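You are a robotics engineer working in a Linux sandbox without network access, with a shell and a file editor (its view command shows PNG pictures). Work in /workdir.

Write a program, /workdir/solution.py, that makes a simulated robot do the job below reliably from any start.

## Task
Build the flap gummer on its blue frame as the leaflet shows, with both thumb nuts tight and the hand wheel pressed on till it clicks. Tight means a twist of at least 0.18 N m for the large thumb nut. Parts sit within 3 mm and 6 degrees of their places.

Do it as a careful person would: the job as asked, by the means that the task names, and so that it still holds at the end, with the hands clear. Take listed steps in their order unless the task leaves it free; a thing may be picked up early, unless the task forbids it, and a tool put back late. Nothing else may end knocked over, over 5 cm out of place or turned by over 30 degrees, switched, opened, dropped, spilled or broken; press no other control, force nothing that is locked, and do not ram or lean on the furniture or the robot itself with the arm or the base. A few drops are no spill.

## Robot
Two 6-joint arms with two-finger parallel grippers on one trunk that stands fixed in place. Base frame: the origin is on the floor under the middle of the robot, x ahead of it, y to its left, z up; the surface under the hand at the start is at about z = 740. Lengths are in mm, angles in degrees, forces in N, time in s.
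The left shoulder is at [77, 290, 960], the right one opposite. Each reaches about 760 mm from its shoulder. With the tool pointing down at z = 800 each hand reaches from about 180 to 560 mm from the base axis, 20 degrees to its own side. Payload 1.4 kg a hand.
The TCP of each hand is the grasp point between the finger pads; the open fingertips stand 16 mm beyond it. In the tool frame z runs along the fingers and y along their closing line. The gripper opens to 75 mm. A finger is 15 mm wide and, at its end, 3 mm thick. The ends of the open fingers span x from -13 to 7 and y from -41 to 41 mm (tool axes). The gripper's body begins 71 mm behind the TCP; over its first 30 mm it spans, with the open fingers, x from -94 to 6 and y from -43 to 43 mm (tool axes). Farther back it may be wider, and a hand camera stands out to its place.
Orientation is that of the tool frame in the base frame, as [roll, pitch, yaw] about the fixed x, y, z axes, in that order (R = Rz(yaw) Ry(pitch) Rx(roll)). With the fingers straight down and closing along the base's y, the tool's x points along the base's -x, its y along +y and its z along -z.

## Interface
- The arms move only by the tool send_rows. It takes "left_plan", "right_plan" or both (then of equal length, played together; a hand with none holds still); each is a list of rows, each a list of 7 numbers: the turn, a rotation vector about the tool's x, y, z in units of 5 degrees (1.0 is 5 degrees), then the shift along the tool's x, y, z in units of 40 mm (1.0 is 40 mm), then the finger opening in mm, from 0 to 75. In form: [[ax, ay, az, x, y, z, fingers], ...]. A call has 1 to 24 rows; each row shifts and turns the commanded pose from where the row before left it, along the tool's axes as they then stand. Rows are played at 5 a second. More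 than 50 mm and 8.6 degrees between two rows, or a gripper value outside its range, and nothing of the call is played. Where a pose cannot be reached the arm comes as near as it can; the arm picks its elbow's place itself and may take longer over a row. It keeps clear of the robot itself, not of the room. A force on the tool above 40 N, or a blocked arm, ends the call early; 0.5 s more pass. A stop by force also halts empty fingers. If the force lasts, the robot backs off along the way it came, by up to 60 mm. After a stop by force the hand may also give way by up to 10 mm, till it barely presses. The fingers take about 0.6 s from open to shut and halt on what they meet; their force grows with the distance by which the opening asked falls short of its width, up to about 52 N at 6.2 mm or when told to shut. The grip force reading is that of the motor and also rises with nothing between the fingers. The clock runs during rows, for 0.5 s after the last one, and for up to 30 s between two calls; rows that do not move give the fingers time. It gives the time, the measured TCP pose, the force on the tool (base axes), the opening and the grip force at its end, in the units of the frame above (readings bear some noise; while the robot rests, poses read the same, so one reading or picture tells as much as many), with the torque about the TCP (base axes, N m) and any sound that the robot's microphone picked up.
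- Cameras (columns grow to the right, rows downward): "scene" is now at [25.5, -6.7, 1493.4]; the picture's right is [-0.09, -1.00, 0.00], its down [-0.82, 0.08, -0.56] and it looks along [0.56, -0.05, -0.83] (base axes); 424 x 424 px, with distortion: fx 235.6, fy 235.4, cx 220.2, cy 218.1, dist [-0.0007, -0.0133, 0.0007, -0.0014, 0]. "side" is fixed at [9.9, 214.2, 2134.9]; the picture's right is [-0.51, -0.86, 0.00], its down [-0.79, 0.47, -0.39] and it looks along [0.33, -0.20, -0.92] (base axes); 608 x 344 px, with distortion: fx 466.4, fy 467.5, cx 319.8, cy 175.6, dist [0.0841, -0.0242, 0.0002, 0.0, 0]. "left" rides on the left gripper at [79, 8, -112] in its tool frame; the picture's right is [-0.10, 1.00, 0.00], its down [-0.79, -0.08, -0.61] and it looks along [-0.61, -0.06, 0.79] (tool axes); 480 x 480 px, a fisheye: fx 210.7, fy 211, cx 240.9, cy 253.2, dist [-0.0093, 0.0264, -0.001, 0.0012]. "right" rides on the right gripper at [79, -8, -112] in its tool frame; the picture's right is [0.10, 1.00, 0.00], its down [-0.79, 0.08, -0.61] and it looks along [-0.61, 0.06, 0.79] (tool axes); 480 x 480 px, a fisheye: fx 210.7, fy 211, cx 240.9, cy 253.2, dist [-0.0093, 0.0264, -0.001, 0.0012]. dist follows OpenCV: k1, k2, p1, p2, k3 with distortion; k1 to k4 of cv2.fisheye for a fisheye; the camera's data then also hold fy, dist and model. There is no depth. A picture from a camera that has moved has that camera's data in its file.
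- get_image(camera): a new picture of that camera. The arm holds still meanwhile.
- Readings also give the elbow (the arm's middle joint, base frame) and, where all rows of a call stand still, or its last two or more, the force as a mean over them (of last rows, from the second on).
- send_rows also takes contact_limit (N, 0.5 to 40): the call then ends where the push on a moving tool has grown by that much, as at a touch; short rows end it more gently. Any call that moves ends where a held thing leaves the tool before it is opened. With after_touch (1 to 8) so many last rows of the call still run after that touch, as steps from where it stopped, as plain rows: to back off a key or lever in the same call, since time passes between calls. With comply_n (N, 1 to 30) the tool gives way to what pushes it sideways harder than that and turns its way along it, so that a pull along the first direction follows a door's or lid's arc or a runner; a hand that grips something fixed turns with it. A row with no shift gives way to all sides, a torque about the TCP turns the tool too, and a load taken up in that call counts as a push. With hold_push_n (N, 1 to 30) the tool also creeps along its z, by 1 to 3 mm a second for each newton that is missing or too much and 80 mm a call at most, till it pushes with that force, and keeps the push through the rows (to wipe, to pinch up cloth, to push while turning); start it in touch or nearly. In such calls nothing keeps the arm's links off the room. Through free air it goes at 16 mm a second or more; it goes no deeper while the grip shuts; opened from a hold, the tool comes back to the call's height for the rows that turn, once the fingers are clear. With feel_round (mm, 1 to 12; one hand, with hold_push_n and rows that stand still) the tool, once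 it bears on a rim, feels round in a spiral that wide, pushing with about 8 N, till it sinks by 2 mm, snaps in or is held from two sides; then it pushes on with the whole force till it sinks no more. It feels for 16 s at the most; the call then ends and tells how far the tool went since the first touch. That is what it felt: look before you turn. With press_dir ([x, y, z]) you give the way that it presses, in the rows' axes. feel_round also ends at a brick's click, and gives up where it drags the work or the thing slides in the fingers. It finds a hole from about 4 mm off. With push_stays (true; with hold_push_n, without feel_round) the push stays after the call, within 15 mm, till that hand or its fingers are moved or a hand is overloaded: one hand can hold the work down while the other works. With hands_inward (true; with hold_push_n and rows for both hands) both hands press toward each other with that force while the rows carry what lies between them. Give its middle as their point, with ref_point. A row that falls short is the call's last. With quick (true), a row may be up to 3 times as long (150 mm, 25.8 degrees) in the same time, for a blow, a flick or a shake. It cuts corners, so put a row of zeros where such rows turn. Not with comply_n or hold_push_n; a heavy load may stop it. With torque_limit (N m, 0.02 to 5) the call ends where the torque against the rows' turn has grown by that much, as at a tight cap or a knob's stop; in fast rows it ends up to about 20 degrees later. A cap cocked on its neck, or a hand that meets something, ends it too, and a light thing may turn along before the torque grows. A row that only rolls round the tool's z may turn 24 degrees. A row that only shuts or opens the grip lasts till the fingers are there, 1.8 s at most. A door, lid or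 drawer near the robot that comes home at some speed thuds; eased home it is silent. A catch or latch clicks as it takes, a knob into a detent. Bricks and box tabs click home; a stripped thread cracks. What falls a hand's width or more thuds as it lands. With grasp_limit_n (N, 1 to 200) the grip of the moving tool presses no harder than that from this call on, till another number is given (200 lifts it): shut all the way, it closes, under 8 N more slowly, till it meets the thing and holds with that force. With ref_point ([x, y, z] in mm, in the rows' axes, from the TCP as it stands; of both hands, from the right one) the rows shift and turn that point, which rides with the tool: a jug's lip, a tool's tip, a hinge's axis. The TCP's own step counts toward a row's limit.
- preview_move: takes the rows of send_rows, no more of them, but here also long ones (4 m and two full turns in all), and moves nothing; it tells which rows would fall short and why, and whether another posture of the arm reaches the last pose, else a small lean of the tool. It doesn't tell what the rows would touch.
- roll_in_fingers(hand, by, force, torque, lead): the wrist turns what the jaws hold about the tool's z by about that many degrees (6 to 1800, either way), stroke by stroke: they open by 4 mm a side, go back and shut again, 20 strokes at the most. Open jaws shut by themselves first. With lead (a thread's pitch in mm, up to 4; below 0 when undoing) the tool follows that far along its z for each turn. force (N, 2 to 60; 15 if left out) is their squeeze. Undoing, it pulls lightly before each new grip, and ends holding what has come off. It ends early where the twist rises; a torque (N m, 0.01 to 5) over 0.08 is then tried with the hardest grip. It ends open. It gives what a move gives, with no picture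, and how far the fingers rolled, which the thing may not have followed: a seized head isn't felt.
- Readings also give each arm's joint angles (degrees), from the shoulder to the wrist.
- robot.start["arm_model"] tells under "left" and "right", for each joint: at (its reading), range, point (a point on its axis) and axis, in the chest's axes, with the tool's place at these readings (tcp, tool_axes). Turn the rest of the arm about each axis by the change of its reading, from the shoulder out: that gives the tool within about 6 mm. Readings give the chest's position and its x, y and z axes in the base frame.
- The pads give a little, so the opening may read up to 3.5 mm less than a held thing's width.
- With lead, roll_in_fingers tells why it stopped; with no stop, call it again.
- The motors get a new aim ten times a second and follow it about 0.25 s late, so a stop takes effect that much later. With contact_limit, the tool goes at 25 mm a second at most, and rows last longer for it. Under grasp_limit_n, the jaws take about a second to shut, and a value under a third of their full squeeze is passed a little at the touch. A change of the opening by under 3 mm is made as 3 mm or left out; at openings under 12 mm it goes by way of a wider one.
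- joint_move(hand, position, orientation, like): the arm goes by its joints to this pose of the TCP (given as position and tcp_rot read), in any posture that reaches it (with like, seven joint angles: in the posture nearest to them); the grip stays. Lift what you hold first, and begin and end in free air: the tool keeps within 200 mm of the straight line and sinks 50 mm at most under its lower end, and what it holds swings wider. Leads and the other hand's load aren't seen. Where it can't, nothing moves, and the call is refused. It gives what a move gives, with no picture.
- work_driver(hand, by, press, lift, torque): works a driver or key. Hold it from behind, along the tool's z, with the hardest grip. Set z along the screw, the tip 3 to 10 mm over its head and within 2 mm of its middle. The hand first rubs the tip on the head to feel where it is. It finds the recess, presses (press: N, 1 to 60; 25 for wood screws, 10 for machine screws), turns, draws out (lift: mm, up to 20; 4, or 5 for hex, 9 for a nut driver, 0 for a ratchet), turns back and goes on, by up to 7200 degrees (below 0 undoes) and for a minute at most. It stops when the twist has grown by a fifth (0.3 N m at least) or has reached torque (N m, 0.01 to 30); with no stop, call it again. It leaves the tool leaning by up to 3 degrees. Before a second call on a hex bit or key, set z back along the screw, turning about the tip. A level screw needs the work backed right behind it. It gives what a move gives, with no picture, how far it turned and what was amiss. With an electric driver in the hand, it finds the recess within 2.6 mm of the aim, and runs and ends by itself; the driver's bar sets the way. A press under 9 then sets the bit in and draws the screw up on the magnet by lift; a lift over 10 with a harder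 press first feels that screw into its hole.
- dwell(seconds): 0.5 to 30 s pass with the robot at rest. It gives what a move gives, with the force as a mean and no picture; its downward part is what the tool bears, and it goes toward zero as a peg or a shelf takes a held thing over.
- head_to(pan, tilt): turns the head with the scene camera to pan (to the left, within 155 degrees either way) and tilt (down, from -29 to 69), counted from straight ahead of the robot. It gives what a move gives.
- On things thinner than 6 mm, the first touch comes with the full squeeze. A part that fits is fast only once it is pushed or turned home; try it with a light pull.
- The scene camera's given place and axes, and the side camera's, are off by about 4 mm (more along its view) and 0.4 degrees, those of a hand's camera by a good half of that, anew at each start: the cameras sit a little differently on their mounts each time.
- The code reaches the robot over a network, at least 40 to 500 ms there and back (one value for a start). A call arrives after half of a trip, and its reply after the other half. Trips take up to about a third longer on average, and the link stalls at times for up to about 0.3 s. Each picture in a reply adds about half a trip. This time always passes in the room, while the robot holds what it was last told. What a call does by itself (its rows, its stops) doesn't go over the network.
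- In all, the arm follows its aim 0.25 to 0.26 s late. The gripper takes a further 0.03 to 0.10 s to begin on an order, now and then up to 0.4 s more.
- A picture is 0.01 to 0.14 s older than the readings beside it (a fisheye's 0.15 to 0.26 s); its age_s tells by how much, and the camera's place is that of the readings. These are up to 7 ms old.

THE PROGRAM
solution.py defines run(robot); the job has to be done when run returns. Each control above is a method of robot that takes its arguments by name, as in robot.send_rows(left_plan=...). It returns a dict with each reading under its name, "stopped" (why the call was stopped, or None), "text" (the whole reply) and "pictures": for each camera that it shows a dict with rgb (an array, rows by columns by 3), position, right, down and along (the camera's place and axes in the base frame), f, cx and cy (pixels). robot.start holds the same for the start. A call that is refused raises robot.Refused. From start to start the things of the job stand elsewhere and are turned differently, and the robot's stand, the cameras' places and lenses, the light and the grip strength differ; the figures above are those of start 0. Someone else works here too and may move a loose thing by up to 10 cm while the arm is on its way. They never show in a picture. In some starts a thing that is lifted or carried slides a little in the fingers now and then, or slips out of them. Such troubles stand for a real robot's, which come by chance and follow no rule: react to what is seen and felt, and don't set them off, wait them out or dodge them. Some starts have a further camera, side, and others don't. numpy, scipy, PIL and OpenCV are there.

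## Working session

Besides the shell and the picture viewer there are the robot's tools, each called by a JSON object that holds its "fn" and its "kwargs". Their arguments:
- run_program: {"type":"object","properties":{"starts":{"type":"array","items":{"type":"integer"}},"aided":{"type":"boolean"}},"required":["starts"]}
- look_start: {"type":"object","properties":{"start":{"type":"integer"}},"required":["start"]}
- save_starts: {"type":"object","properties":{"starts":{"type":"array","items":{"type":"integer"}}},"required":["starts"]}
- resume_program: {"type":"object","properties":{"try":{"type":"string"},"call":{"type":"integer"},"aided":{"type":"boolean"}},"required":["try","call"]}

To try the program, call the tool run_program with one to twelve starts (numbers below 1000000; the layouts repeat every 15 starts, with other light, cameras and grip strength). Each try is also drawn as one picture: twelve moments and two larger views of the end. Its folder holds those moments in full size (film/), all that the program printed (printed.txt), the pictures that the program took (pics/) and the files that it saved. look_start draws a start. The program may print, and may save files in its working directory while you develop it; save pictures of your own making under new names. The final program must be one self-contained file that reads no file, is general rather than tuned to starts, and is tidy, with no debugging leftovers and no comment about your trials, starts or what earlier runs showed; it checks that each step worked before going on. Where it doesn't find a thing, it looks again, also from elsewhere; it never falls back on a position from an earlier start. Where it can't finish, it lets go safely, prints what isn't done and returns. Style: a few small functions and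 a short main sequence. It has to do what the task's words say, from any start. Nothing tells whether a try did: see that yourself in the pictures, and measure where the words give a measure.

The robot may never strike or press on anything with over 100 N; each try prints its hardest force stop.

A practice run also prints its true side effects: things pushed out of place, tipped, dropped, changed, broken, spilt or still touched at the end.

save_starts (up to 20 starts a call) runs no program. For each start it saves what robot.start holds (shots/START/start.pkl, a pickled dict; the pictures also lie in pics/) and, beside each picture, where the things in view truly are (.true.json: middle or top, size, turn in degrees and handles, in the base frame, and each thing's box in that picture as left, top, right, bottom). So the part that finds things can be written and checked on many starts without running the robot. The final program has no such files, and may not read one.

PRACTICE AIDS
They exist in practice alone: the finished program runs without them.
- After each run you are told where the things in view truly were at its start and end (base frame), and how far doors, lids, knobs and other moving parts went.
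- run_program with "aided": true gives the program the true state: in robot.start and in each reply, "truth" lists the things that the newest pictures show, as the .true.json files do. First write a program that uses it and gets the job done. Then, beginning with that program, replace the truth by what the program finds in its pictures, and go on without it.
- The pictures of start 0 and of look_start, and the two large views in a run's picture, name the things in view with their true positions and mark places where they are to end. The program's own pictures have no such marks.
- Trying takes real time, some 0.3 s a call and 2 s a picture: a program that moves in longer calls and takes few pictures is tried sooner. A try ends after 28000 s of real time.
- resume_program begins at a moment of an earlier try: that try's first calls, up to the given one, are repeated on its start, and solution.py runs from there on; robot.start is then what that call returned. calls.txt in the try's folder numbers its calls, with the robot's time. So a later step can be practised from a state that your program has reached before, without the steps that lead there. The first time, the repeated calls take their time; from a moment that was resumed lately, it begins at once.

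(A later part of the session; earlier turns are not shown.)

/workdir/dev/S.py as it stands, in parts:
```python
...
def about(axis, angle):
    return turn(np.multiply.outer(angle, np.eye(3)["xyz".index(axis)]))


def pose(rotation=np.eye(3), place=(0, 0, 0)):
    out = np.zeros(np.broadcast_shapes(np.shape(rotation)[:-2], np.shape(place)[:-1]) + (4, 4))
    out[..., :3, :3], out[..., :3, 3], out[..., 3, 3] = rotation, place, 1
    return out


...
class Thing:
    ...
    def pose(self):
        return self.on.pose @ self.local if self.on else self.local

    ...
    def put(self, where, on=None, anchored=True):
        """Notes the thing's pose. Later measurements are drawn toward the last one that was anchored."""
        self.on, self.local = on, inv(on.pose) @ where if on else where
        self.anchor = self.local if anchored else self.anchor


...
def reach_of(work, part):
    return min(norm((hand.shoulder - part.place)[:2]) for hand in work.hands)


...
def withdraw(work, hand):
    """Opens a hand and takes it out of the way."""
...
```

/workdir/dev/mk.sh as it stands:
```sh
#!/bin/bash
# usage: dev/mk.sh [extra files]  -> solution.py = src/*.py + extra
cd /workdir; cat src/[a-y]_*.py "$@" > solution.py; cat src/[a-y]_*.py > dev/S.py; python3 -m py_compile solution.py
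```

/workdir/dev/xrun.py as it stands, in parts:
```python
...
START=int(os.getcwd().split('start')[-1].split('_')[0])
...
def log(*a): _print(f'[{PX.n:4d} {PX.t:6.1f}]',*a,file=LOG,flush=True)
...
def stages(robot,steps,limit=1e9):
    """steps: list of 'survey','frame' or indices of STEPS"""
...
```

```bash
cd /workdir && cat src/e_finding.py; sed -n 1,95p src/b_shapes.py
```

```text
# ---------------------------------------------------------------- finding things

LYING = np.array([1.5, 1.5, 10, 10, 10, 5])
CELL = 2.0


class TopView:
    """A view laid flat on the bench, as if seen from straight above."""

    def __init__(self, view, size=460):
        self.view, self.eye, self.size = view, view.pose[:3, 3], size
        ahead = view.pose[:3, :3] @ [0, -.35, .94]
        middle = self.eye[:2] + 200 * ahead[:2]
        steps = (np.arange(size) - size / 2) * CELL
        self.steps = np.float32(middle[:, None] + steps)
        pixels = view.project(carry(inv(view.pose).astype(np.float32), self.grid))
        rgb, self.seen = view.sample(pixels), view.inside(pixels) & ~view.hidden(pixels)
        around = cv2.medianBlur((rgb.mean(-1) * 100).clip(0, 255).astype(np.uint8), 81).astype(np.float32) / 100
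        self.tint = np.float16(tint(rgb / around.clip(.6, 1.5)[..., None]))
        slope = ((cv2.Sobel(rgb, -1, 1, 0) + 1j * cv2.Sobel(rgb, -1, 0, 1)) ** 2).sum(-1) / (rgb.mean(-1) + .3) ** 2
        slope *= self.seen / (np.abs(slope) + 1)
        self.slope = cv2.GaussianBlur(slope.real, (0, 0), .8) + 1j * cv2.GaussianBlur(slope.imag, (0, 0), .8)
        self.seen &= norm(self.grid - self.eye) < 560
        grey = (np.abs(tint(rgb)) < [.2, .08, .55]).all(-1) & (self.tint[..., 2] > -.3)
        self.plain = self.seen & grey & (np.abs(self.slope) < .08)
        self.busy = self.seen & (cv2.blur(np.abs(self.slope), (25, 25)) > .03)

    @property
    def grid(self):
        return np.dstack(np.broadcast_arrays(self.steps[0], self.steps[1][:, None], np.float32(BENCH)))

    def at(self, chart, places):
        return cv2.remap(np.uint8(chart), np.float32(places - self.steps[:, 0]) / CELL, None, cv2.INTER_NEAREST)

    def shows(self, place, radius):
        """Whether most of the bench around a place is in this view."""
        return self.at(self.seen, place[:2] + radius * np.array([[(0, 0), (.7, 0), (-.7, 0), (0, .7), (0, -.7)]])).sum() > 3

    def candidates(self, kind, most, bench=None):
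        """Likely poses of a kind of thing, with scores for its colour and outline."""
        _, rest, level, colour, symmetry = KINDS[kind][:5]
        shape, wanted = SHAPES[kind], np.array(COLOURS[colour], np.float32)
        scale = (self.eye[2] - BENCH) / (self.eye[2] - BENCH - rest - level)
        off = ((self.tint - wanted) / np.float32([.15 + .3 * abs(wanted[0]), .2, .6]))[..., np.isfinite(wanted)]
        alike = self.seen * np.exp(-(off ** 2).sum(-1) / 2)
        level_points = np.abs(shape.points[:, 2] - level) < (16 if kind == "block" else .5)
        rim = np.flatnonzero(level_points & (np.abs(shape.tangents[:, 2]) < .1))
        rim = rim[np.linspace(0, len(rim) - 1, 40).astype(int)]
        body = np.vstack([solid.corners for solid in shape.solids if solid.colour == list(COLOURS).index(colour)])
        area = body.min(0) + np.ptp(body, axis=0) * np.mgrid[.2:.8:4j, .2:.8:3j, 0:1].reshape(3, -1).T
        possible = self.busy & (cv2.dilate(alike, np.ones((int(shape.radius / 6) + 1,) * 2)) > .5)
        spots = np.flatnonzero(possible & (bench.at(bench.top, self.grid) if bench else True))[::1 + int(shape.radius / 35)].astype(np.int32)
        yaws = np.arange(0, symmetry or 1, 30 if kind in ("frame", "block") else 400 / shape.radius)
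        scores = np.zeros((len(yaws), len(spots)), np.float32)
        for score, rotation in zip(scores, about("z", yaws)):
            on_rim, on_area = (np.int32(np.round(points @ rotation.T * scale / CELL) @ [1, self.size, 0])[:, None] + spots
                               for points in (shape.points[rim], area))
            due = -np.conj(shape.tangents[rim] @ rotation.T @ [1, 1j, 0]).astype(np.complex64) ** 2
            outline = (due @ self.slope.take(on_rim, mode="clip")).real / len(rim)
            score += (outline + (colour != "steel") * .3) * alike.take(on_area, mode="clip").mean(0)
        places = self.eye + (self.grid.reshape(-1, 3)[spots] - self.eye) / scale - level * UP
        best, found = scores.max(0), []
        while len(found) < most and (best > .17).any():
            i = best.argmax()
            found.append((pose(about("z", yaws[scores[:, i].argmax()]), places[i]), best[i]))
            best = best * (norm(places - places[i]) > max(25, shape.radius / 2))
        return found


def in_axes(where, spread):
    """A spread of turns and shifts along the base's axes, in the axes of a pose."""
    return np.sqrt(np.square(spread, dtype=float).reshape(2, 3) @ where[:3, :3] ** 2).ravel()


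def examine(view, kind, guess, reach=8, others=(), spread=LYING, yaws=None):
    """The best fit of a thing near a guess whose turn is uncertain."""
    shape = SHAPES[kind]
    middle = shift(*carry(guess, shape.middle)[0])
    yaws = yaws or range(0, KINDS[kind].period or 1, 15 if kind in ("frame", "block") else 180)
    try:
        slid = sorted((slide(view, shape, middle @ pose(about("z", yaw)) @ inv(middle) @ guess, reach, others) for yaw in yaws),
                      key=lambda item: -item[1])
        blurs = (4, 3, 1.5, .8) if shape.radius > 60 else (2, 1.2, .8)
        return max((refine(view, shape, where, in_axes(where, spread), others, blurs) for where, _ in slid[:2]),
                   key=lambda fit: fit.share)
    except Trouble:
        return Fit(view, guess, 0, None)


def agreeing(kind, fits, within):
    """The mean share of those fits that agree with each other, and the good ones among them."""
    if not fits:
        return 0, []
    off = np.array([[difference(a.pose, alike(kind, b.pose, a.pose)) for b in fits] for a in fits])
    agree, shares = (norm(off[..., 3:]) < within) & (norm(off[..., :3]) < 15), np.array([fit.share for fit in fits])
    shares = shares * agree[(agree @ shares ** 4).argmax()]
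    return shares.sum() / (len(fits) + .5), [fits[i] for i in np.argsort(-shares) if shares[i] > .7 * shares.max()]


def frame_fits(views, others=()):
    """Fits of the frame in all the views that show it, even if the cameras' places are still rough."""
    tops, rough = [TopView(view) for view in views], np.array([5, 5, 10, 25, 25, 20])
    fits = [examine(top.view, "frame", guess, 40, others, rough) for top in tops for guess, _ in top.candidates("frame", 2)]
    best = max(fits, key=lambda fit: fit.share, default=None)
    if best is None or best.share < .3:
        raise Trouble("the frame is not to be seen")
    guess = levelled("frame", best.pose)
    fits += [examine(top.view, "frame", guess, 50, others, rough, (-7, 0, 7)) for top in tops if top.shows(guess[:3, 3], 60)]
    return agreeing("frame", list({fit.view: fit for fit in sorted(fits, key=lambda fit: fit.share)}.values()), 60)[1]


def nearest_views(tops, place, radius):
    return [top.view for top in sorted(tops, key=lambda top: norm(top.eye - place)) if top.shows(place, radius)]


def confirm(tops, kind, guess, others=(), most=4, yaws=None):
    """Fits a thing in the nearest views that show its place."""
    radius = SHAPES[kind].radius
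    views = nearest_views(tops, guess[:3, 3], radius)[:most]
    return agreeing(kind, [examine(view, kind, guess, 9 + radius / 6, others, yaws=yaws) for view in views], 20)


def identify(tops, kind, place, others, ways):
    """Tries a thing in these stances, and turned all ways, at a place where something shows. Gives a sighting.
    Whether a nut is upside down does not show."""
    radius, ways = SHAPES[kind].radius, ways[:2 if kind == "nut" else None]
    turns = [range(0, 360 if way[2, 2] < .9 else KINDS[kind].period or 1, int(np.clip(600 / radius, 7, 20))) for way in ways]
    fits = [examine(view, kind, on_bench(*place[:2], 0) @ way, 14 + radius / 5, others, yaws=yaws)
            for view in nearest_views(tops, place, radius)[:2] for way, yaws in zip(ways, turns)]
    tried = [confirm(tops, kind, levelled(kind, fit.pose), others, 3, [0])
             for fit in sorted(fits, key=lambda fit: -fit.share)[:3] if fit.share > .2]
    share, fits = max(tried, key=lambda item: item[0], default=(0, []))
    return share, kind, fits


def sightings(tops, bench, kinds, others=()):
    """Things of these kinds in the top views, each as its support, its kind and its fits."""
    found = []
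    for kind in kinds:
        count, groups = KINDS[kind].count, []
        rest = sorted((item for top in tops for item in top.candidates(kind, count + 1, bench)), key=lambda item: -item[1])
        while rest:
            same = norm(np.array([(guess - rest[0][0])[:2, 3] for guess, _ in rest])) < 15 + SHAPES[kind].radius * .4
            group, rest = (list(itertools.compress(rest, which)) for which in (same, ~same))
            groups.append((sum(score for _, score in group[:3]), group[0][0]))
        groups = [(score, guess) for score, guess in groups if "roller" in kind or bench.around(Thing(kind, guess).corners, far=40) > .3]
        for score, guess in sorted(groups, key=lambda item: -item[0])[:count + 3]:
            share, fits = confirm(tops, kind, guess, others)
            found.append((share * score ** .5, kind, fits))
    return found


class Bench:
    """A map of the bench: what lies behind its front edge, and where its top shows bare."""
    STEP, SIZE = 4, 500

    def __init__(self, tops, frame):
        self.places = np.float32((np.mgrid[:self.SIZE, :self.SIZE][::-1].transpose(1, 2, 0) - self.SIZE / 2) * self.STEP)
        seen, plain = self.votes(tops)
        hull = ConvexHull(self.places[self.joined(plain > .55 * seen, frame)])
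        lengths = norm(np.diff(hull.points[hull.simplices], axis=1))[:, 0]
        front = hull.equations[(lengths * hull.equations[:, 2].clip(-1, 1)).argmax()]
        self.top = self.places @ front[:2] + front[2] < 0
        self.bare, self.strange = self.top & (plain > .3 * seen), self.top

    def joined(self, chart, frame):
        """The part of a chart that hangs together with the frame's place."""
        labels = cv2.connectedComponents(cv2.erode(np.uint8(chart), np.ones((3, 3))) | self.covered([frame.corners], 50))[1]
        return labels == self.at(labels, frame.place)

    def votes(self, tops, things=()):
        """For each cell, in how many views it shows beside these things, and in how many it looks plain."""
        seen = plain = 0
        for top in tops:
            rays = [thing.corners - top.eye for thing in things]
            free = 1 - self.covered([top.eye + ray * (BENCH - top.eye[2]) / np.minimum(ray[:, 2:], -40) for ray in rays], 8)
            seen, plain = seen + free * top.at(top.seen, self.places), plain + free * top.at(top.plain, self.places)
        return seen, plain

    def spots(self, tops, things):
        """The places of small things in these views which the known things do not explain."""
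        seen, plain = self.votes(tops, things)
        strange = cv2.morphologyEx(np.uint8(self.top & (plain < .45 * seen)), cv2.MORPH_OPEN, np.ones((4, 4)))
        _, _, sizes, middles = cv2.connectedComponentsWithStats(strange)
        places = [np.r_[(middle - self.SIZE / 2) * self.STEP, BENCH] for size, middle in zip(sizes, middles) if size[4] < 1200]
        return [place for place in places if self.around(place[None], 44, 68) > .3]

    def cells(self, places):
        return np.int32(places[..., :2] / self.STEP + self.SIZE / 2 + .5).clip(0, self.SIZE - 1)

    def at(self, chart, places):
        return chart[tuple(np.moveaxis(self.cells(places), -1, 0)[::-1])]

    def covered(self, corners, margin=0):
        """The cells under each of these sets of points."""
        chart = np.zeros((self.SIZE, self.SIZE), np.uint8)
        for points in corners:
            cv2.fillConvexPoly(chart, cv2.convexHull(self.cells(points)), 1)
        return cv2.dilate(chart, cv2.getStructuringElement(cv2.MORPH_ELLIPSE, (margin // self.STEP * 2 + 1,) * 2))

    def around(self, corners, near=16, far=28):
        """How much of the top is bare around these points."""
        return self.bare[self.covered([corners], far) > self.covered([corners], near)].mean()

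    def account_for(self, tops, things):
        """What the known things cover or hide counts as bare."""
        seen, plain = self.votes(tops, things)
        bare = (plain > .3 * seen) | self.covered([thing.corners for thing in things], 16) | (seen == 0) & (norm(self.places) < 750)
        self.bare = self.top & self.joined(cv2.morphologyEx(bare, cv2.MORPH_CLOSE, np.ones((4, 4))), things[0])
        self.strange = cv2.dilate(cv2.erode(np.uint8(self.top > self.bare), np.ones((8, 8))), np.ones((20, 20)))

    def room(self, corners, edge=True):
        """For each cell, how far it is from strange things, from these sets of points and from the bench's edge."""
        free = self.bare if edge else self.bare | cv2.dilate(np.uint8(~self.top), np.ones((7, 7)))
        return cv2.distanceTransform(np.uint8(free > self.covered(corners)), cv2.DIST_L2, 5) * self.STEP


def align_camera(hand, views):
    """Corrects the camera's place on the gripper by how the fingers show in its pictures."""
    fingers = Shape(*finger(-1, hand.gap, colour="black")[:2], *finger(1, hand.gap, colour="black")[:2])
    fits = [refine(view, fingers, hand.tool_at(view.joints), [.2, .2, .2, 3, 3, 3], None, (4, 3, 2, 1, .8)) for view in views]
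    best = sorted(fits, key=lambda fit: -fit.share)[:5]
    hand.mount = shift(*-np.median([(hand.mount @ fit.in_camera)[:3, 3] for fit in best], 0)) @ hand.mount


def calibrate(hands, seen):
    """Finds the joints' zero errors, and the things' poses, with which all the fits of each thing agree."""
    things = [thing for thing, _ in seen]
    index, fits = zip(*[(i, fit) for i, (_, fits) in enumerate(seen) for fit in fits])
    views = list({id(fit.view): fit.view for fit in fits}.values())
    start, in_camera = np.array([thing.pose for thing in things]), np.array([fit.in_camera for fit in fits])
    for where, i, fit in zip(in_camera, index, fits):
        where[:] = inv(fit.view.pose) @ alike(things[i].kind, fit.pose, start[i])
    floor = np.diag(np.square([.4, .4, .4, 1.5, 1.5, 1.5]))
    weights = np.array([np.linalg.cholesky(inv(inv(fit.certainty / 4 + 1e-4 * np.eye(6)) + floor)).T for fit in fits])
    weights[[KINDS[things[i].kind].period == 0 for i in index], :, 2] = 0

    def errors(values):
        for hand, offsets in zip(hands, values[:12].reshape(2, 6)):
            hand.offsets = offsets
        moves = values[12:].reshape(-1, 3)
        poses = pose(about("z", moves[:, 2]) @ start[:, :3, :3], start[:, :3, 3] + moves * [1, 1, 0])
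        for thing, where in zip(things, poses):
            thing.put(where)
        cameras = {id(view): view.pose for view in views}
        off = difference(np.array([cameras[id(fit.view)] for fit in fits]) @ in_camera, poses[list(index)])
        return np.r_[np.einsum("ijk,ik->ij", weights, off).ravel(), values[:12] / np.tile([.7, 1, 1, 2, 2, 2], 2), values[12:] / 50]

    values = np.r_[hands[0].offsets, hands[1].offsets, np.zeros(3 * len(things))]
    errors(least_squares(errors, values, loss="soft_l1", x_scale="jac", max_nfev=15).x)


def overlap(a, b):
    """Whether the middle of one thing lies within the outline of the other, or nearly."""
    return any((np.abs(carry(inv(p.pose) @ q.pose, q.shape.middle)[0] - p.shape.middle)
                < p.shape.high - p.shape.middle + 12).all() for p, q in ((a, b), (b, a)))


def bench_around(view, part, others):
    """How much of the bench shows close around a small part; little, if it is only a piece of some other thing."""
    if part.shape.radius > 45:
        return 1
    radii = part.shape.high[:2].max() + np.array([10, 40, 60])
    rings = np.insert(part.place[:2] + radii[:, None, None] * unit(circle(10)), 2, BENCH, -1)
    rays = unit(carry(inv(view.pose), rings))
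    pixels, depths = view.project(rays), cast(view.scene(part.shape, part.pose, others), np.vstack(rays))[0]
    rgb, seen = view.sample(pixels), view.inside(pixels) & (depths.reshape(3, -1) > 1e3)
    grey = (np.abs(tint(rgb[0] / np.median(rgb[seen], 0))) < [.2, .08, .3]).all(-1) if seen.any() else seen[0]
    return (grey[seen[0]].sum() + 1) / (seen[0].sum() + 1)


def newcomer(things, kind, fits):
    """The thing that these fits show, if one of its kind is missing and its place is not taken."""
    if fits and missing(things, kind):
        new = Thing(kind, levelled(kind, fits[0].pose))
        return None if any(overlap(new, thing) for thing in things if thing.kind in KINDS) else new


def add_things(work, found, least):
    """Adds the likeliest of the sightings; gives the new things with their fits."""
    def credit(kind, fit):
        part = Thing(kind, fit.pose)
        return work.trust(part) * min(1, .2 + bench_around(fit.view, part, work.things))

    added, found = [], [(support * credit(kind, fits[0]), kind, fits) for support, kind, fits in found if fits]
    for support, kind, fits in sorted(found, key=lambda item: -item[0]):
        if support > least and (new := newcomer(work.things, kind, fits)):
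            work.things.append(new)
            added.append((new, fits))
    return added


def missing(things, kind):
    return sum(thing.kind == kind for thing in things) < KINDS[kind].count


def add_furniture(work, tops):
    """Adds the rest under the feed table, and the rack, on which the brass roller lies beside the red one."""
    things, added = work.things, []
    kinds = {thing.kind: thing.pose for thing in things if not thing.on}
    if "table" in kinds and "rest" not in kinds:
        things.append(Thing("rest", kinds["table"] @ shift(z=-KINDS["table"].rest)))
    if "red roller" in kinds and missing(things, "brass roller"):
        racks = [Thing("rack", kinds["red roller"] @ shift(0, s * 40, -KINDS["red roller"].rest)) for s in BOTH]
        tried = [confirm(tops, "brass roller", kinds["red roller"] @ shift(0, s * 80), [*things, rack])
                 for s, rack in zip(BOTH, racks)]
        (share, fits), rack = max(zip(tried, racks), key=lambda item: item[0][0])
        added = add_things(work, [(share, "brass roller", fits)], .15)
        things += [rack] if added and "rack" not in kinds else []
    return added

# ---------------------------------------------------------------- shapes

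# Red against blue, green against purple, and lightness, all relative to the bench; nan stands for any.
ANY = np.nan
COLOURS = dict(bench=(0, 0, 0), blue=(-.55, -.05, ANY), bronze=(.95, -.1, ANY), brass=(.8, .15, ANY),
               red=(.75, -.4, ANY), orange=(1, -.28, ANY), yellow=(1.1, .25, ANY), wood=(.55, -.08, ANY),
               cream=(.1, 0, 1), steel=(0, 0, ANY), black=(0, 0, -1), hole=(ANY, ANY, -2), finger=(0, 0, -1))
TINTS = np.array(list(COLOURS.values()), float)
FINGER = list(COLOURS).index("finger")


class Solid:
    """A convex solid between two rings of corners."""

    def __init__(self, lower, upper, colour, bevel=0.0):
        count = len(lower)
        self.colour, self.bevel = list(COLOURS).index(colour), bevel
        self.corners = c = np.vstack([lower, upper]).astype(float)
        i = np.arange(count)
        j = (i + 1) % count
        lids = [np.cross(c[k + 1] - c[k], c[k + count // 2 + 1] - c[k]) for k in (0, count)]
        normals, anchors = unit(np.vstack([np.cross(c[j] - c[i], c[i + count] - c[i]), *lids])), c[np.r_[i, 0, count]]
        self.normals = normals * np.sign(((anchors - c.mean(0)) * normals).sum(1))[:, None]
        self.offsets = (self.normals * anchors).sum(1)
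        self.faces = [*c[np.c_[i, j, j + count, i + count]], c[:count], c[count:]]
        self.edges = c[np.c_[np.r_[i, i + count, i], np.r_[j, j + count, i + count]]]
        self.sides = self.normals[np.c_[np.r_[i, i, i], np.r_[0 * i + count, 0 * i + count + 1, (i - 1) % count]]]


class Shape:
    """Some solids, with points along their edges."""

    def __init__(self, *solids, step=2.0):
        self.solids = solids
        self.normals, self.offsets, self.corners, edges, sides = (
            np.concatenate([getattr(solid, name) for solid in solids])
            for name in ("normals", "offsets", "corners", "edges", "sides"))
        self.low, self.high = self.corners.min(0), self.corners.max(0)
        self.middle, self.radius = (self.low + self.high) / 2, norm(self.high - self.low) / 2
        self.first = np.cumsum([0] + [len(solid.offsets) for solid in solids[:-1]])
        along = edges[:, 1] - edges[:, 0]
        counts = np.ceil(norm(along) / step).astype(int) * (norm(along) > .5)
        edge = np.repeat(np.arange(len(edges)), counts)
        share = np.concatenate([(np.arange(count) + .5) / count for count in counts if count])
        self.points = edges[edge, 0] + share[:, None] * along[edge]
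        self.tangents, self.sides = unit(along[edge]), sides[edge]
        self.bevels = np.concatenate([[solid.bevel] * len(solid.edges) for solid in solids])[edge]

    def distance(self, points, more=0):
        """About how far these points lie outside, with the faces moved outward by more."""
        outside = np.float32(points) @ np.float32(self.normals.T) - np.float32(self.offsets + more)
        return np.maximum.reduceat(outside, self.first, -1).min(-1)

    def outline(self, eye):
        """Points, directions and bevels of the edges that would show from eye if nothing hid them."""
        facing = np.einsum("ijk,ik->ij", self.sides, eye - self.points) > 0
        rim, both, flat = facing[:, 0] ^ facing[:, 1], self.sides.sum(1), self.sides.prod(1).sum(1)
        outward = unit(np.cross(self.tangents, eye - self.points))
        outward = np.where(rim[:, None], outward * np.sign((outward * both).sum(1))[:, None], unit(both))
        points = self.points + self.bevels[:, None] * (outward - both / (1 + flat)[:, None])
        shown = rim | (facing.all(1) & (flat < .8))
        return points[shown], self.tangents[shown], self.bevels[shown]


def span(size):
    return (-size, size) if np.isscalar(size) else size


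def prism(x, outline, colour, bevel=0.0):
    return Solid(*[[(end, y, z) for y, z in outline] for end in span(x)], colour, bevel)


def box(x, y, z, colour, bevel=0.0):
    y, z = span(y), span(z)
    return prism(x, [(y[0], z[0]), (y[1], z[0]), (y[1], z[1]), (y[0], z[1])], colour, bevel)


def circle(radius):
    count = 12 if radius < 5 else 24
    angles = np.arange(count) * 2 * np.pi / count
    return np.c_[np.cos(angles), np.sin(angles)] * radius * 2 / (1 + np.cos(np.pi / count))


def peg(x, y, z, radius, colour):
    return Solid(*[[(x + u, y + v, end) for u, v in circle(radius)] for end in z], colour)


def hole(x, y, z, radius):
    return peg(x, y, (z - .3, z + .1), radius, "hole")


def axle(x, radius, colour="steel"):
    return prism(x, circle(radius), colour)
```

```bash
cd /workdir && cat > dev/x11.py <<'E'
def flipnut(work):
    if START in (60,65,67):
        nut=min([p for p in work.loose if p.kind=='nut'],key=lambda p:reach_of(work,p));nut.put(nut.pose@pose(about('y',180),(0,0,12.1)));log('FORCED FLIP')
def run(robot):
    global GO_ON,TRIES,HARD
    GO_ON,TRIES,HARD=True,12,3700
    work=stages(robot,['survey','frame',*range(12),'flipnut',*range(12,18)])
    HARD=1e9
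    for hand in sorted(work.hands,key=lambda hand:hand.pose[2,3]): withdraw(work,hand)
E
dev/mk.sh dev/xrun.py dev/x11.py && cp -r src src_026
df -h /workdir | tail -1; du -sh runs data
```

```text
/dev/vda        252G  7.3G   74G   9% /
4.7G	runs
638M	data
```

{"fn": "run_program", "kwargs": {"starts": [69,84,48,66,62,63,68,60,65,67], "aided": true}}

```text
start 69: the program ran to its end; ended at 2378 s after 1186 calls; force stops 0; side effects: none; picture: runs/026_start69/film.png
truly, at the start (base frame, mm): gummer frame middle [423.0, 399.0, 809.0], turned -45.0 degrees; bearing block middle [255.0, 387.0, 756.0], turned -144.0 degrees; bearing block middle [550.0, 494.0, 756.0], turned -164.0 degrees; bearing block middle [280.0, 260.0, 756.0], turned 89.0 degrees; bearing block middle [491.0, 544.0, 756.0], turned -136.0 degrees; brass gumming roller middle [263.0, 629.0, 766.0], turned -112.0 degrees; red pressure roller middle [286.0, 706.0, 766.0], turned -112.0 degrees; paste trough middle [153.0, 540.0, 751.0], turned -56.0 degrees; wiper bar middle [37.0, 510.0, 751.0], turned 133.0 degrees; feed table middle [792.0, 302.0, 757.0], turned -48.0 degrees; guide fence middle [552.0, 338.0, 748.0], turned 129.0 degrees; cap plate middle [400.0, 245.0, 744.0], turned 179.0 degrees; rubber buffer middle [476.0, 56.0, 745.0], turned -151.0 degrees; guide fence middle [688.0, 77.0, 748.0], turned -90.0 degrees; cap plate middle [625.0, 171.0, 744.0], turned 63.0 degrees; rubber buffer middle [513.0, 263.0, 745.0], turned 66.0 degrees
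truly, at the end (base frame, mm): gummer frame middle [404.0, 406.0, 809.0], turned -92.0 degrees; bearing block middle [416.0, 316.0, 802.0], turned -92.0 degrees; bearing block middle [423.0, 496.0, 833.0], turned -92.0 degrees; bearing block middle [416.0, 315.0, 833.0], turned 88.0 degrees; bearing block middle [423.0, 496.0, 802.0], turned 88.0 degrees; brass gumming roller middle [419.0, 399.0, 796.0], turned -2.0 degrees; red pressure roller middle [420.0, 404.0, 827.0], turned -2.0 degrees; paste trough middle [418.0, 406.0, 775.0], turned -92.0 degrees; wiper bar middle [449.0, 404.0, 801.0], turned -92.0 degrees; feed table middle [367.0, 407.0, 809.0], turned -92.0 degrees; guide fence middle [369.0, 473.0, 820.0], turned 88.0 degrees; cap plate middle [423.0, 496.0, 854.0], turned 88.0 degrees; rubber buffer middle [435.0, 314.0, 864.0], turned 155.0 degrees; guide fence middle [365.0, 341.0, 820.0], turned 88.0 degrees; cap plate middle [416.0, 315.0, 854.0], turned 89.0 degrees; rubber buffer middle [441.0, 494.0, 864.0], turned 80.0 degrees

start 84: the program ran to its end; ended at 2201 s after 1119 calls; force stops 0; side effects: none; picture: runs/026_start84/film.png
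truly, at the start (base frame, mm): gummer frame middle [423.0, 399.0, 809.0], turned -45.0 degrees; bearing block middle [255.0, 387.0, 756.0], turned -144.0 degrees; bearing block middle [550.0, 494.0, 756.0], turned -164.0 degrees; bearing block middle [280.0, 260.0, 756.0], turned 89.0 degrees; bearing block middle [491.0, 544.0, 756.0], turned -136.0 degrees; brass gumming roller middle [263.0, 629.0, 766.0], turned -112.0 degrees; red pressure roller middle [286.0, 706.0, 766.0], turned -112.0 degrees; paste trough middle [153.0, 540.0, 751.0], turned -56.0 degrees; wiper bar middle [37.0, 510.0, 751.0], turned 133.0 degrees; feed table middle [792.0, 302.0, 757.0], turned -48.0 degrees; guide fence middle [552.0, 338.0, 748.0], turned 129.0 degrees; cap plate middle [400.0, 245.0, 744.0], turned 179.0 degrees; rubber buffer middle [476.0, 56.0, 745.0], turned -151.0 degrees; guide fence middle [688.0, 77.0, 748.0], turned -90.0 degrees; cap plate middle [625.0, 171.0, 744.0], turned 63.0 degrees; rubber buffer middle [513.0, 263.0, 745.0], turned 66.0 degrees
truly, at the end (base frame, mm): gummer frame middle [388.0, 397.0, 809.0], turned -100.0 degrees; bearing block middle [387.0, 306.0, 802.0], turned -100.0 degrees; bearing block middle [419.0, 483.0, 833.0], turned 80.0 degrees; bearing block middle [387.0, 306.0, 833.0], turned 80.0 degrees; bearing block middle [419.0, 483.0, 802.0], turned 80.0 degrees; brass gumming roller middle [402.0, 388.0, 796.0], turned -10.0 degrees; red pressure roller middle [403.0, 395.0, 827.0], turned -10.0 degrees; paste trough middle [402.0, 394.0, 775.0], turned -100.0 degrees; wiper bar middle [432.0, 389.0, 801.0], turned -100.0 degrees; feed table middle [352.0, 403.0, 809.0], turned -100.0 degrees; guide fence middle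 [363.0, 469.0, 820.0], turned 80.0 degrees; cap plate middle [419.0, 483.0, 854.0], turned -101.0 degrees; rubber buffer middle [406.0, 302.0, 864.0], turned 149.0 degrees; guide fence middle [339.0, 339.0, 820.0], turned 79.0 degrees; cap plate middle [387.0, 306.0, 854.0], turned -100.0 degrees; rubber buffer middle [439.0, 479.0, 864.0], turned 101.0 degrees

start 48: the program ran to its end; ended at 2119 s after 1056 calls; force stops 0; side effects: none; picture: runs/026_start48/film.png
truly, at the start (base frame, mm): gummer frame middle [546.0, -4.0, 809.0], turned 13.0 degrees; bearing block middle [349.0, 77.0, 756.0], turned 25.0 degrees; bearing block middle [267.0, 110.0, 756.0], turned -62.0 degrees; bearing block middle [475.0, 140.0, 756.0], turned -151.0 degrees; bearing block middle [326.0, -356.0, 756.0], turned -77.0 degrees; brass gumming roller middle [521.0, 295.0, 766.0], turned -179.0 degrees; red pressure roller middle [601.0, 304.0, 766.0], turned -179.0 degrees; paste trough middle [405.0, 297.0, 751.0], turned -88.0 degrees; wiper bar middle [316.0, 328.0, 751.0], turned -76.0 degrees; feed table middle [595.0, -344.0, 757.0], turned -97.0 degrees; guide fence middle [533.0, -463.0, 748.0], turned -6.0 degrees; cap plate middle [297.0, -7.0, 744.0], turned 32.0 degrees; rubber buffer middle [546.0, -215.0, 745.0], turned 132.0 degrees; guide fence middle [389.0, -497.0, 748.0], turned -162.0 degrees; cap plate middle [472.0, -255.0, 744.0], turned -160.0 degrees; rubber buffer middle [468.0, -366.0, 745.0], turned 134.0 degrees
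truly, at the end (base frame, mm): gummer frame middle [441.0, 42.0, 809.0], turned 79.0 degrees; bearing block middle [444.0, 133.0, 802.0], turned 79.0 degrees; bearing block middle [444.0, 133.0, 833.0], turned 79.0 degrees; bearing block middle [409.0, -44.0, 802.0], turned -101.0 degrees; bearing block middle [409.0, -43.0, 833.0], turned -101.0 degrees; brass gumming roller middle [428.0, 51.0, 796.0], turned -11.0 degrees; red pressure roller middle [426.0, 46.0, 827.0], turned -11.0 degrees; paste trough middle [426.0, 45.0, 775.0], turned -101.0 degrees; wiper bar middle [398.0, 52.0, 801.0], turned 79.0 degrees; feed table middle [478.0, 34.0, 809.0], turned -101.0 degrees; guide fence middle [490.0, 100.0, 820.0], turned -102.0 degrees; cap plate middle [445.0, 133.0, 854.0], turned 79.0 degrees; rubber buffer middle [425.0, 138.0, 864.0], turned -49.0 degrees; guide fence middle [465.0, -29.0, 820.0], turned -101.0 degrees; cap plate middle [410.0, -43.0, 854.0], turned -101.0 degrees; rubber buffer middle [390.0, -39.0, 864.0], turned -147.0 degrees

start 66: the program ran to its end; ended at 2147 s after 1086 calls; force stops 0; side effects: none; picture: runs/026_start66/film.png
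truly, at the start (base frame, mm): gummer frame middle [548.0, -88.0, 809.0], turned -89.0 degrees; bearing block middle [482.0, 85.0, 756.0], turned 178.0 degrees; bearing block middle [571.0, 97.0, 756.0], turned -142.0 degrees; bearing block middle [670.0, -3.0, 756.0], turned 170.0 degrees; bearing block middle [405.0, -39.0, 756.0], turned -12.0 degrees; brass gumming roller middle [555.0, 265.0, 766.0], turned 169.0 degrees; red pressure roller middle [635.0, 257.0, 766.0], turned 169.0 degrees; paste trough middle [438.0, 251.0, 751.0], turned -94.0 degrees; wiper bar middle [359.0, 183.0, 751.0], turned 85.0 degrees; feed table middle [523.0, -404.0, 757.0], turned -97.0 degrees; guide fence middle [331.0, -516.0, 748.0], turned -12.0 degrees; cap plate middle [511.0, -273.0, 744.0], turned -143.0 degrees; rubber buffer middle [421.0, 20.0, 745.0], turned 146.0 degrees; guide fence middle [356.0, -289.0, 748.0], turned 93.0 degrees; cap plate middle [461.0, -550.0, 744.0], turned 144.0 degrees; rubber buffer middle [647.0, -276.0, 745.0], turned -8.0 degrees
truly, at the end (base frame, mm): gummer frame middle [436.0, -60.0, 809.0], turned -81.0 degrees; bearing block middle [436.0, 32.0, 802.0], turned -81.0 degrees; bearing block middle [436.0, 32.0, 833.0], turned -81.0 degrees; bearing block middle [465.0, -147.0, 833.0], turned 99.0 degrees; bearing block middle [465.0, -146.0, 802.0], turned -81.0 degrees; brass gumming roller middle [452.0, -64.0, 796.0], turned 9.0 degrees; red pressure roller middle [451.0, -57.0, 827.0], turned -171.0 degrees; paste trough middle [449.0, -57.0, 775.0], turned 99.0 degrees; wiper bar middle [481.0, -55.0, 801.0], turned -81.0 degrees; feed table middle [398.0, -67.0, 809.0], turned -81.0 degrees; guide fence middle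 [388.0, -1.0, 820.0], turned -81.0 degrees; cap plate middle [435.0, 31.0, 854.0], turned 100.0 degrees; rubber buffer middle [457.0, 34.0, 864.0], turned -14.0 degrees; guide fence middle [409.0, -132.0, 820.0], turned -81.0 degrees; cap plate middle [465.0, -148.0, 854.0], turned 99.0 degrees; rubber buffer middle [484.0, -144.0, 864.0], turned -119.0 degrees

start 62: the program ran to its end; ended at 2326 s after 1057 calls; force stops 0; side effects: none; picture: runs/026_start62/film.png
truly, at the start (base frame, mm): gummer frame middle [538.0, -224.0, 809.0], turned 160.0 degrees; bearing block middle [376.0, -70.0, 756.0], turned -61.0 degrees; bearing block middle [326.0, -319.0, 756.0], turned 99.0 degrees; bearing block middle [318.0, -433.0, 756.0], turned 26.0 degrees; bearing block middle [467.0, -463.0, 756.0], turned 25.0 degrees; brass gumming roller middle [506.0, 45.0, 766.0], turned -178.0 degrees; red pressure roller middle [586.0, 55.0, 766.0], turned -178.0 degrees; paste trough middle [389.0, 50.0, 751.0], turned 89.0 degrees; wiper bar middle [310.0, 136.0, 751.0], turned 75.0 degrees; feed table middle [562.0, -493.0, 757.0], turned -92.0 degrees; guide fence middle [585.0, -361.0, 748.0], turned -102.0 degrees; cap plate middle [372.0, -560.0, 744.0], turned 108.0 degrees; rubber buffer middle [435.0, -80.0, 745.0], turned -126.0 degrees; guide fence middle [469.0, -532.0, 748.0], turned -115.0 degrees; cap plate middle [732.0, -533.0, 744.0], turned 85.0 degrees; rubber buffer middle [273.0, -28.0, 745.0], turned 28.0 degrees
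truly, at the end (base frame, mm): gummer frame middle [395.0, -156.0, 809.0], turned 108.0 degrees; bearing block middle [355.0, -75.0, 802.0], turned -72.0 degrees; bearing block middle [354.0, -75.0, 833.0], turned 107.0 degrees; bearing block middle [408.0, -247.0, 833.0], turned 107.0 degrees; bearing block middle [409.0, -247.0, 802.0], turned 108.0 degrees; brass gumming roller middle [380.0, -154.0, 796.0], turned 17.0 degrees; red pressure roller middle [381.0, -162.0, 827.0], turned -162.0 degrees; paste trough middle [381.0, -161.0, 775.0], turned 108.0 degrees; wiper bar middle [353.0, -170.0, 801.0], turned 107.0 degrees; feed table middle [431.0, -144.0, 809.0], turned -72.0 degrees; guide fence middle [411.0, -82.0, 820.0], turned -72.0 degrees; cap plate middle [409.0, -245.0, 854.0], turned -73.0 degrees; rubber buffer middle [389.0, -252.0, 864.0], turned 86.0 degrees; guide fence middle [451.0, -207.0, 820.0], turned 107.0 degrees; cap plate middle [355.0, -74.0, 854.0], turned 107.0 degrees; rubber buffer middle [335.0, -80.0, 864.0], turned 37.0 degrees

start 63: the program ran to its end; ended at 2395 s after 1169 calls; force stops 0; side effects: none; picture: runs/026_start63/film.png
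truly, at the start (base frame, mm): gummer frame middle [546.0, -4.0, 809.0], turned 13.0 degrees; bearing block middle [349.0, 77.0, 756.0], turned 25.0 degrees; bearing block middle [267.0, 110.0, 756.0], turned -62.0 degrees; bearing block middle [475.0, 140.0, 756.0], turned -151.0 degrees; bearing block middle [326.0, -356.0, 756.0], turned -77.0 degrees; brass gumming roller middle [521.0, 295.0, 766.0], turned -179.0 degrees; red pressure roller middle [601.0, 304.0, 766.0], turned -179.0 degrees; paste trough middle [405.0, 297.0, 751.0], turned -88.0 degrees; wiper bar middle [316.0, 328.0, 751.0], turned -76.0 degrees; feed table middle [595.0, -344.0, 757.0], turned -97.0 degrees; guide fence middle [533.0, -463.0, 748.0], turned -6.0 degrees; cap plate middle [297.0, -7.0, 744.0], turned 32.0 degrees; rubber buffer middle [546.0, -215.0, 745.0], turned 132.0 degrees; guide fence middle [389.0, -497.0, 748.0], turned -162.0 degrees; cap plate middle [472.0, -255.0, 744.0], turned -160.0 degrees; rubber buffer middle [468.0, -366.0, 745.0], turned 134.0 degrees
truly, at the end (base frame, mm): gummer frame middle [440.0, 41.0, 809.0], turned 79.0 degrees; bearing block middle [442.0, 132.0, 802.0], turned 79.0 degrees; bearing block middle [442.0, 133.0, 833.0], turned 79.0 degrees; bearing block middle [409.0, -45.0, 802.0], turned -101.0 degrees; bearing block middle [408.0, -44.0, 833.0], turned -101.0 degrees; brass gumming roller middle [427.0, 50.0, 796.0], turned -10.0 degrees; red pressure roller middle [425.0, 44.0, 827.0], turned -11.0 degrees; paste trough middle [425.0, 44.0, 775.0], turned -101.0 degrees; wiper bar middle [396.0, 49.0, 801.0], turned 79.0 degrees; feed table middle [477.0, 34.0, 809.0], turned 79.0 degrees; guide fence middle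 [490.0, 99.0, 820.0], turned -100.0 degrees; cap plate middle [443.0, 133.0, 854.0], turned 79.0 degrees; rubber buffer middle [423.0, 137.0, 864.0], turned -55.0 degrees; guide fence middle [464.0, -31.0, 820.0], turned -101.0 degrees; cap plate middle [409.0, -45.0, 854.0], turned -101.0 degrees; rubber buffer middle [389.0, -41.0, 864.0], turned -165.0 degrees

start 68: the program ran to its end; ended at 2213 s after 1064 calls; force stops 0; side effects: none; picture: runs/026_start68/film.png
truly, at the start (base frame, mm): gummer frame middle [459.0, -14.0, 809.0], turned -86.0 degrees; bearing block middle [588.0, 20.0, 756.0], turned -122.0 degrees; bearing block middle [285.0, -4.0, 756.0], turned -121.0 degrees; bearing block middle [524.0, -268.0, 756.0], turned -84.0 degrees; bearing block middle [265.0, -275.0, 756.0], turned 117.0 degrees; brass gumming roller middle [459.0, 277.0, 766.0], turned -173.0 degrees; red pressure roller middle [537.0, 296.0, 766.0], turned -173.0 degrees; paste trough middle [358.0, 313.0, 751.0], turned -84.0 degrees; wiper bar middle [249.0, 309.0, 751.0], turned -114.0 degrees; feed table middle [428.0, -355.0, 757.0], turned -117.0 degrees; guide fence middle [307.0, -518.0, 748.0], turned 76.0 degrees; cap plate middle [598.0, -280.0, 744.0], turned 85.0 degrees; rubber buffer middle [301.0, -89.0, 745.0], turned -180.0 degrees; guide fence middle [317.0, -364.0, 748.0], turned -168.0 degrees; cap plate middle [261.0, -431.0, 744.0], turned -99.0 degrees; rubber buffer middle [315.0, -235.0, 745.0], turned 100.0 degrees
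truly, at the end (base frame, mm): gummer frame middle [397.0, -7.0, 809.0], turned -82.0 degrees; bearing block middle [400.0, 85.0, 833.0], turned -82.0 degrees; bearing block middle [423.0, -94.0, 802.0], turned -82.0 degrees; bearing block middle [400.0, 85.0, 802.0], turned -82.0 degrees; bearing block middle [424.0, -93.0, 833.0], turned 98.0 degrees; brass gumming roller middle [412.0, -11.0, 796.0], turned 8.0 degrees; red pressure roller middle [412.0, -4.0, 827.0], turned -172.0 degrees; paste trough middle [411.0, -4.0, 775.0], turned 98.0 degrees; wiper bar middle [442.0, 0.0, 801.0], turned -82.0 degrees; feed table middle [359.0, -11.0, 809.0], turned -82.0 degrees; guide fence middle [350.0, 53.0, 820.0], turned 98.0 degrees; cap plate middle [398.0, 85.0, 854.0], turned 98.0 degrees; rubber buffer middle [420.0, 88.0, 864.0], turned 28.0 degrees; guide fence middle [369.0, -77.0, 820.0], turned -82.0 degrees; cap plate middle [423.0, -95.0, 854.0], turned 97.0 degrees; large thumb nut middle [419.0, 87.0, 875.0], turned 179.0 degrees

start 60: the program ran to its end; ended at 3713 s after 1546 calls; force stops 0; side effects: none; picture: runs/026_start60/film.png
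truly, at the start (base frame, mm): gummer frame middle [578.0, 39.0, 809.0], turned -84.0 degrees; bearing block middle [441.0, 4.0, 756.0], turned 10.0 degrees; bearing block middle [706.0, -4.0, 756.0], turned -88.0 degrees; bearing block middle [544.0, -161.0, 756.0], turned 144.0 degrees; bearing block middle [482.0, -116.0, 756.0], turned -122.0 degrees; brass gumming roller middle [628.0, 358.0, 766.0], turned 152.0 degrees; red pressure roller middle [702.0, 327.0, 766.0], turned 152.0 degrees; paste trough middle [490.0, 264.0, 751.0], turned 107.0 degrees; wiper bar middle [389.0, 338.0, 751.0], turned -96.0 degrees; feed table middle [669.0, -313.0, 757.0], turned -58.0 degrees; guide fence middle [400.0, -94.0, 748.0], turned 135.0 degrees; cap plate middle [661.0, -180.0, 744.0], turned 72.0 degrees; rubber buffer middle [468.0, -199.0, 745.0], turned -131.0 degrees; guide fence middle [565.0, -443.0, 748.0], turned -89.0 degrees; cap plate middle [517.0, -348.0, 744.0], turned -21.0 degrees; rubber buffer middle [697.0, -424.0, 745.0], turned 19.0 degrees
truly, at the end (base frame, mm): gummer frame middle [452.0, 188.0, 809.0], turned -98.0 degrees; bearing block middle [479.0, 276.0, 802.0], turned 82.0 degrees; bearing block middle [455.0, 97.0, 833.0], turned -98.0 degrees; bearing block middle [479.0, 276.0, 833.0], turned 82.0 degrees; bearing block middle [454.0, 97.0, 802.0], turned -98.0 degrees; brass gumming roller middle [404.0, 460.0, 757.0], turned 93.0 degrees; red pressure roller middle [468.0, 188.0, 827.0], turned 172.0 degrees; paste trough middle [317.0, 306.0, 16.0], turned 171.0 degrees; wiper bar middle [524.0, 481.0, 750.0], turned -6.0 degrees; feed table middle [669.0, -313.0, 757.0], turned -58.0 degrees; guide fence middle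 [400.0, -94.0, 748.0], turned 135.0 degrees; cap plate middle [455.0, 96.0, 854.0], turned -98.0 degrees; rubber buffer middle [499.0, 273.0, 864.0], turned 101.0 degrees; guide fence middle [565.0, -443.0, 748.0], turned -89.0 degrees; cap plate middle [478.0, 276.0, 854.0], turned -97.0 degrees; rubber buffer middle [475.0, 94.0, 864.0], turned -31.0 degrees
GAVE UP 4 the wiper is not to be found
END SystemError('time limit')

start 65: the program ran to its end; ended at 3535 s after 1611 calls; force stops 0; side effects: none; picture: runs/026_start65/film.png
truly, at the start (base frame, mm): gummer frame middle [567.0, -58.0, 809.0], turned -176.0 degrees; bearing block middle [404.0, -105.0, 756.0], turned 145.0 degrees; bearing block middle [400.0, 103.0, 756.0], turned -10.0 degrees; bearing block middle [586.0, -226.0, 756.0], turned -8.0 degrees; bearing block middle [762.0, -229.0, 756.0], turned -118.0 degrees; brass gumming roller middle [563.0, 285.0, 766.0], turned -179.0 degrees; red pressure roller middle [643.0, 295.0, 766.0], turned -179.0 degrees; paste trough middle [463.0, 295.0, 751.0], turned -95.0 degrees; wiper bar middle [342.0, 293.0, 751.0], turned -91.0 degrees; feed table middle [703.0, -363.0, 757.0], turned -61.0 degrees; guide fence middle [567.0, -398.0, 748.0], turned 137.0 degrees; cap plate middle [351.0, -456.0, 744.0], turned 20.0 degrees; rubber buffer middle [508.0, -215.0, 745.0], turned -95.0 degrees; guide fence middle [369.0, -221.0, 748.0], turned 149.0 degrees; cap plate middle [415.0, -372.0, 744.0], turned -155.0 degrees; rubber buffer middle [332.0, -43.0, 745.0], turned 41.0 degrees
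truly, at the end (base frame, mm): gummer frame middle [462.0, -79.0, 809.0], turned 110.0 degrees; bearing block middle [479.0, -169.0, 802.0], turned 110.0 degrees; bearing block middle [418.0, 0.0, 802.0], turned 110.0 degrees; bearing block middle [478.0, -169.0, 833.0], turned -70.0 degrees; bearing block middle [418.0, 1.0, 833.0], turned -71.0 degrees; brass gumming roller middle [446.0, -78.0, 796.0], turned -160.0 degrees; red pressure roller middle [447.0, -83.0, 827.0], turned -161.0 degrees; paste trough middle [448.0, -84.0, 775.0], turned 110.0 degrees; wiper bar middle [420.0, -93.0, 800.0], turned 110.0 degrees; feed table middle [497.0, -67.0, 809.0], turned -70.0 degrees; guide fence middle [519.0, -128.0, 820.0], turned -70.0 degrees; cap plate middle [417.0, 1.0, 854.0], turned -71.0 degrees; rubber buffer middle [399.0, -6.0, 864.0], turned -68.0 degrees; guide fence middle [475.0, -4.0, 820.0], turned 110.0 degrees; cap plate middle [478.0, -170.0, 854.0], turned 110.0 degrees; rubber buffer middle [459.0, -176.0, 864.0], turned 147.0 degrees

start 67: the program ran to its end; ended at 2918 s after 1375 calls; force stops 1, the hardest at 40 N; side effects: none; picture: runs/026_start67/film.png
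truly, at the start (base frame, mm): gummer frame middle [603.0, -186.0, 809.0], turned -6.0 degrees; bearing block middle [671.0, -46.0, 756.0], turned 20.0 degrees; bearing block middle [538.0, -26.0, 756.0], turned 85.0 degrees; bearing block middle [351.0, -329.0, 756.0], turned 35.0 degrees; bearing block middle [451.0, -419.0, 756.0], turned 159.0 degrees; brass gumming roller middle [546.0, 162.0, 766.0], turned -178.0 degrees; red pressure roller middle [626.0, 172.0, 766.0], turned -178.0 degrees; paste trough middle [425.0, 172.0, 751.0], turned -88.0 degrees; wiper bar middle [349.0, 185.0, 751.0], turned -91.0 degrees; feed table middle [571.0, -366.0, 757.0], turned -79.0 degrees; guide fence middle [436.0, -320.0, 748.0], turned 84.0 degrees; cap plate middle [392.0, -549.0, 744.0], turned 58.0 degrees; rubber buffer middle [592.0, -499.0, 745.0], turned 46.0 degrees; guide fence middle [705.0, -333.0, 748.0], turned 93.0 degrees; cap plate middle [659.0, -505.0, 744.0], turned -102.0 degrees; rubber buffer middle [482.0, -470.0, 745.0], turned 43.0 degrees
truly, at the end (base frame, mm): gummer frame middle [401.0, 41.0, 809.0], turned 91.0 degrees; bearing block middle [385.0, 131.0, 833.0], turned 91.0 degrees; bearing block middle [388.0, -49.0, 802.0], turned -89.0 degrees; bearing block middle [387.0, -49.0, 833.0], turned 91.0 degrees; bearing block middle [385.0, 131.0, 802.0], turned 91.0 degrees; brass gumming roller middle [387.0, 47.0, 796.0], turned 1.0 degrees; red pressure roller middle [386.0, 39.0, 827.0], turned 1.0 degrees; paste trough middle [386.0, 41.0, 775.0], turned -89.0 degrees; wiper bar middle [357.0, 41.0, 801.0], turned 91.0 degrees; feed table middle [439.0, 41.0, 809.0], turned 91.0 degrees; guide fence middle [440.0, -24.0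, 820.0], turned 92.0 degrees; cap plate middle [388.0, -48.0, 854.0], turned -90.0 degrees; rubber buffer middle [365.0, 131.0, 864.0], turned 120.0 degrees; guide fence middle [437.0, 108.0, 820.0], turned 91.0 degrees; cap plate middle [386.0, 130.0, 854.0], turned 91.0 degrees; large thumb nut middle [368.0, -49.0, 875.0], turned 76.0 degrees
```

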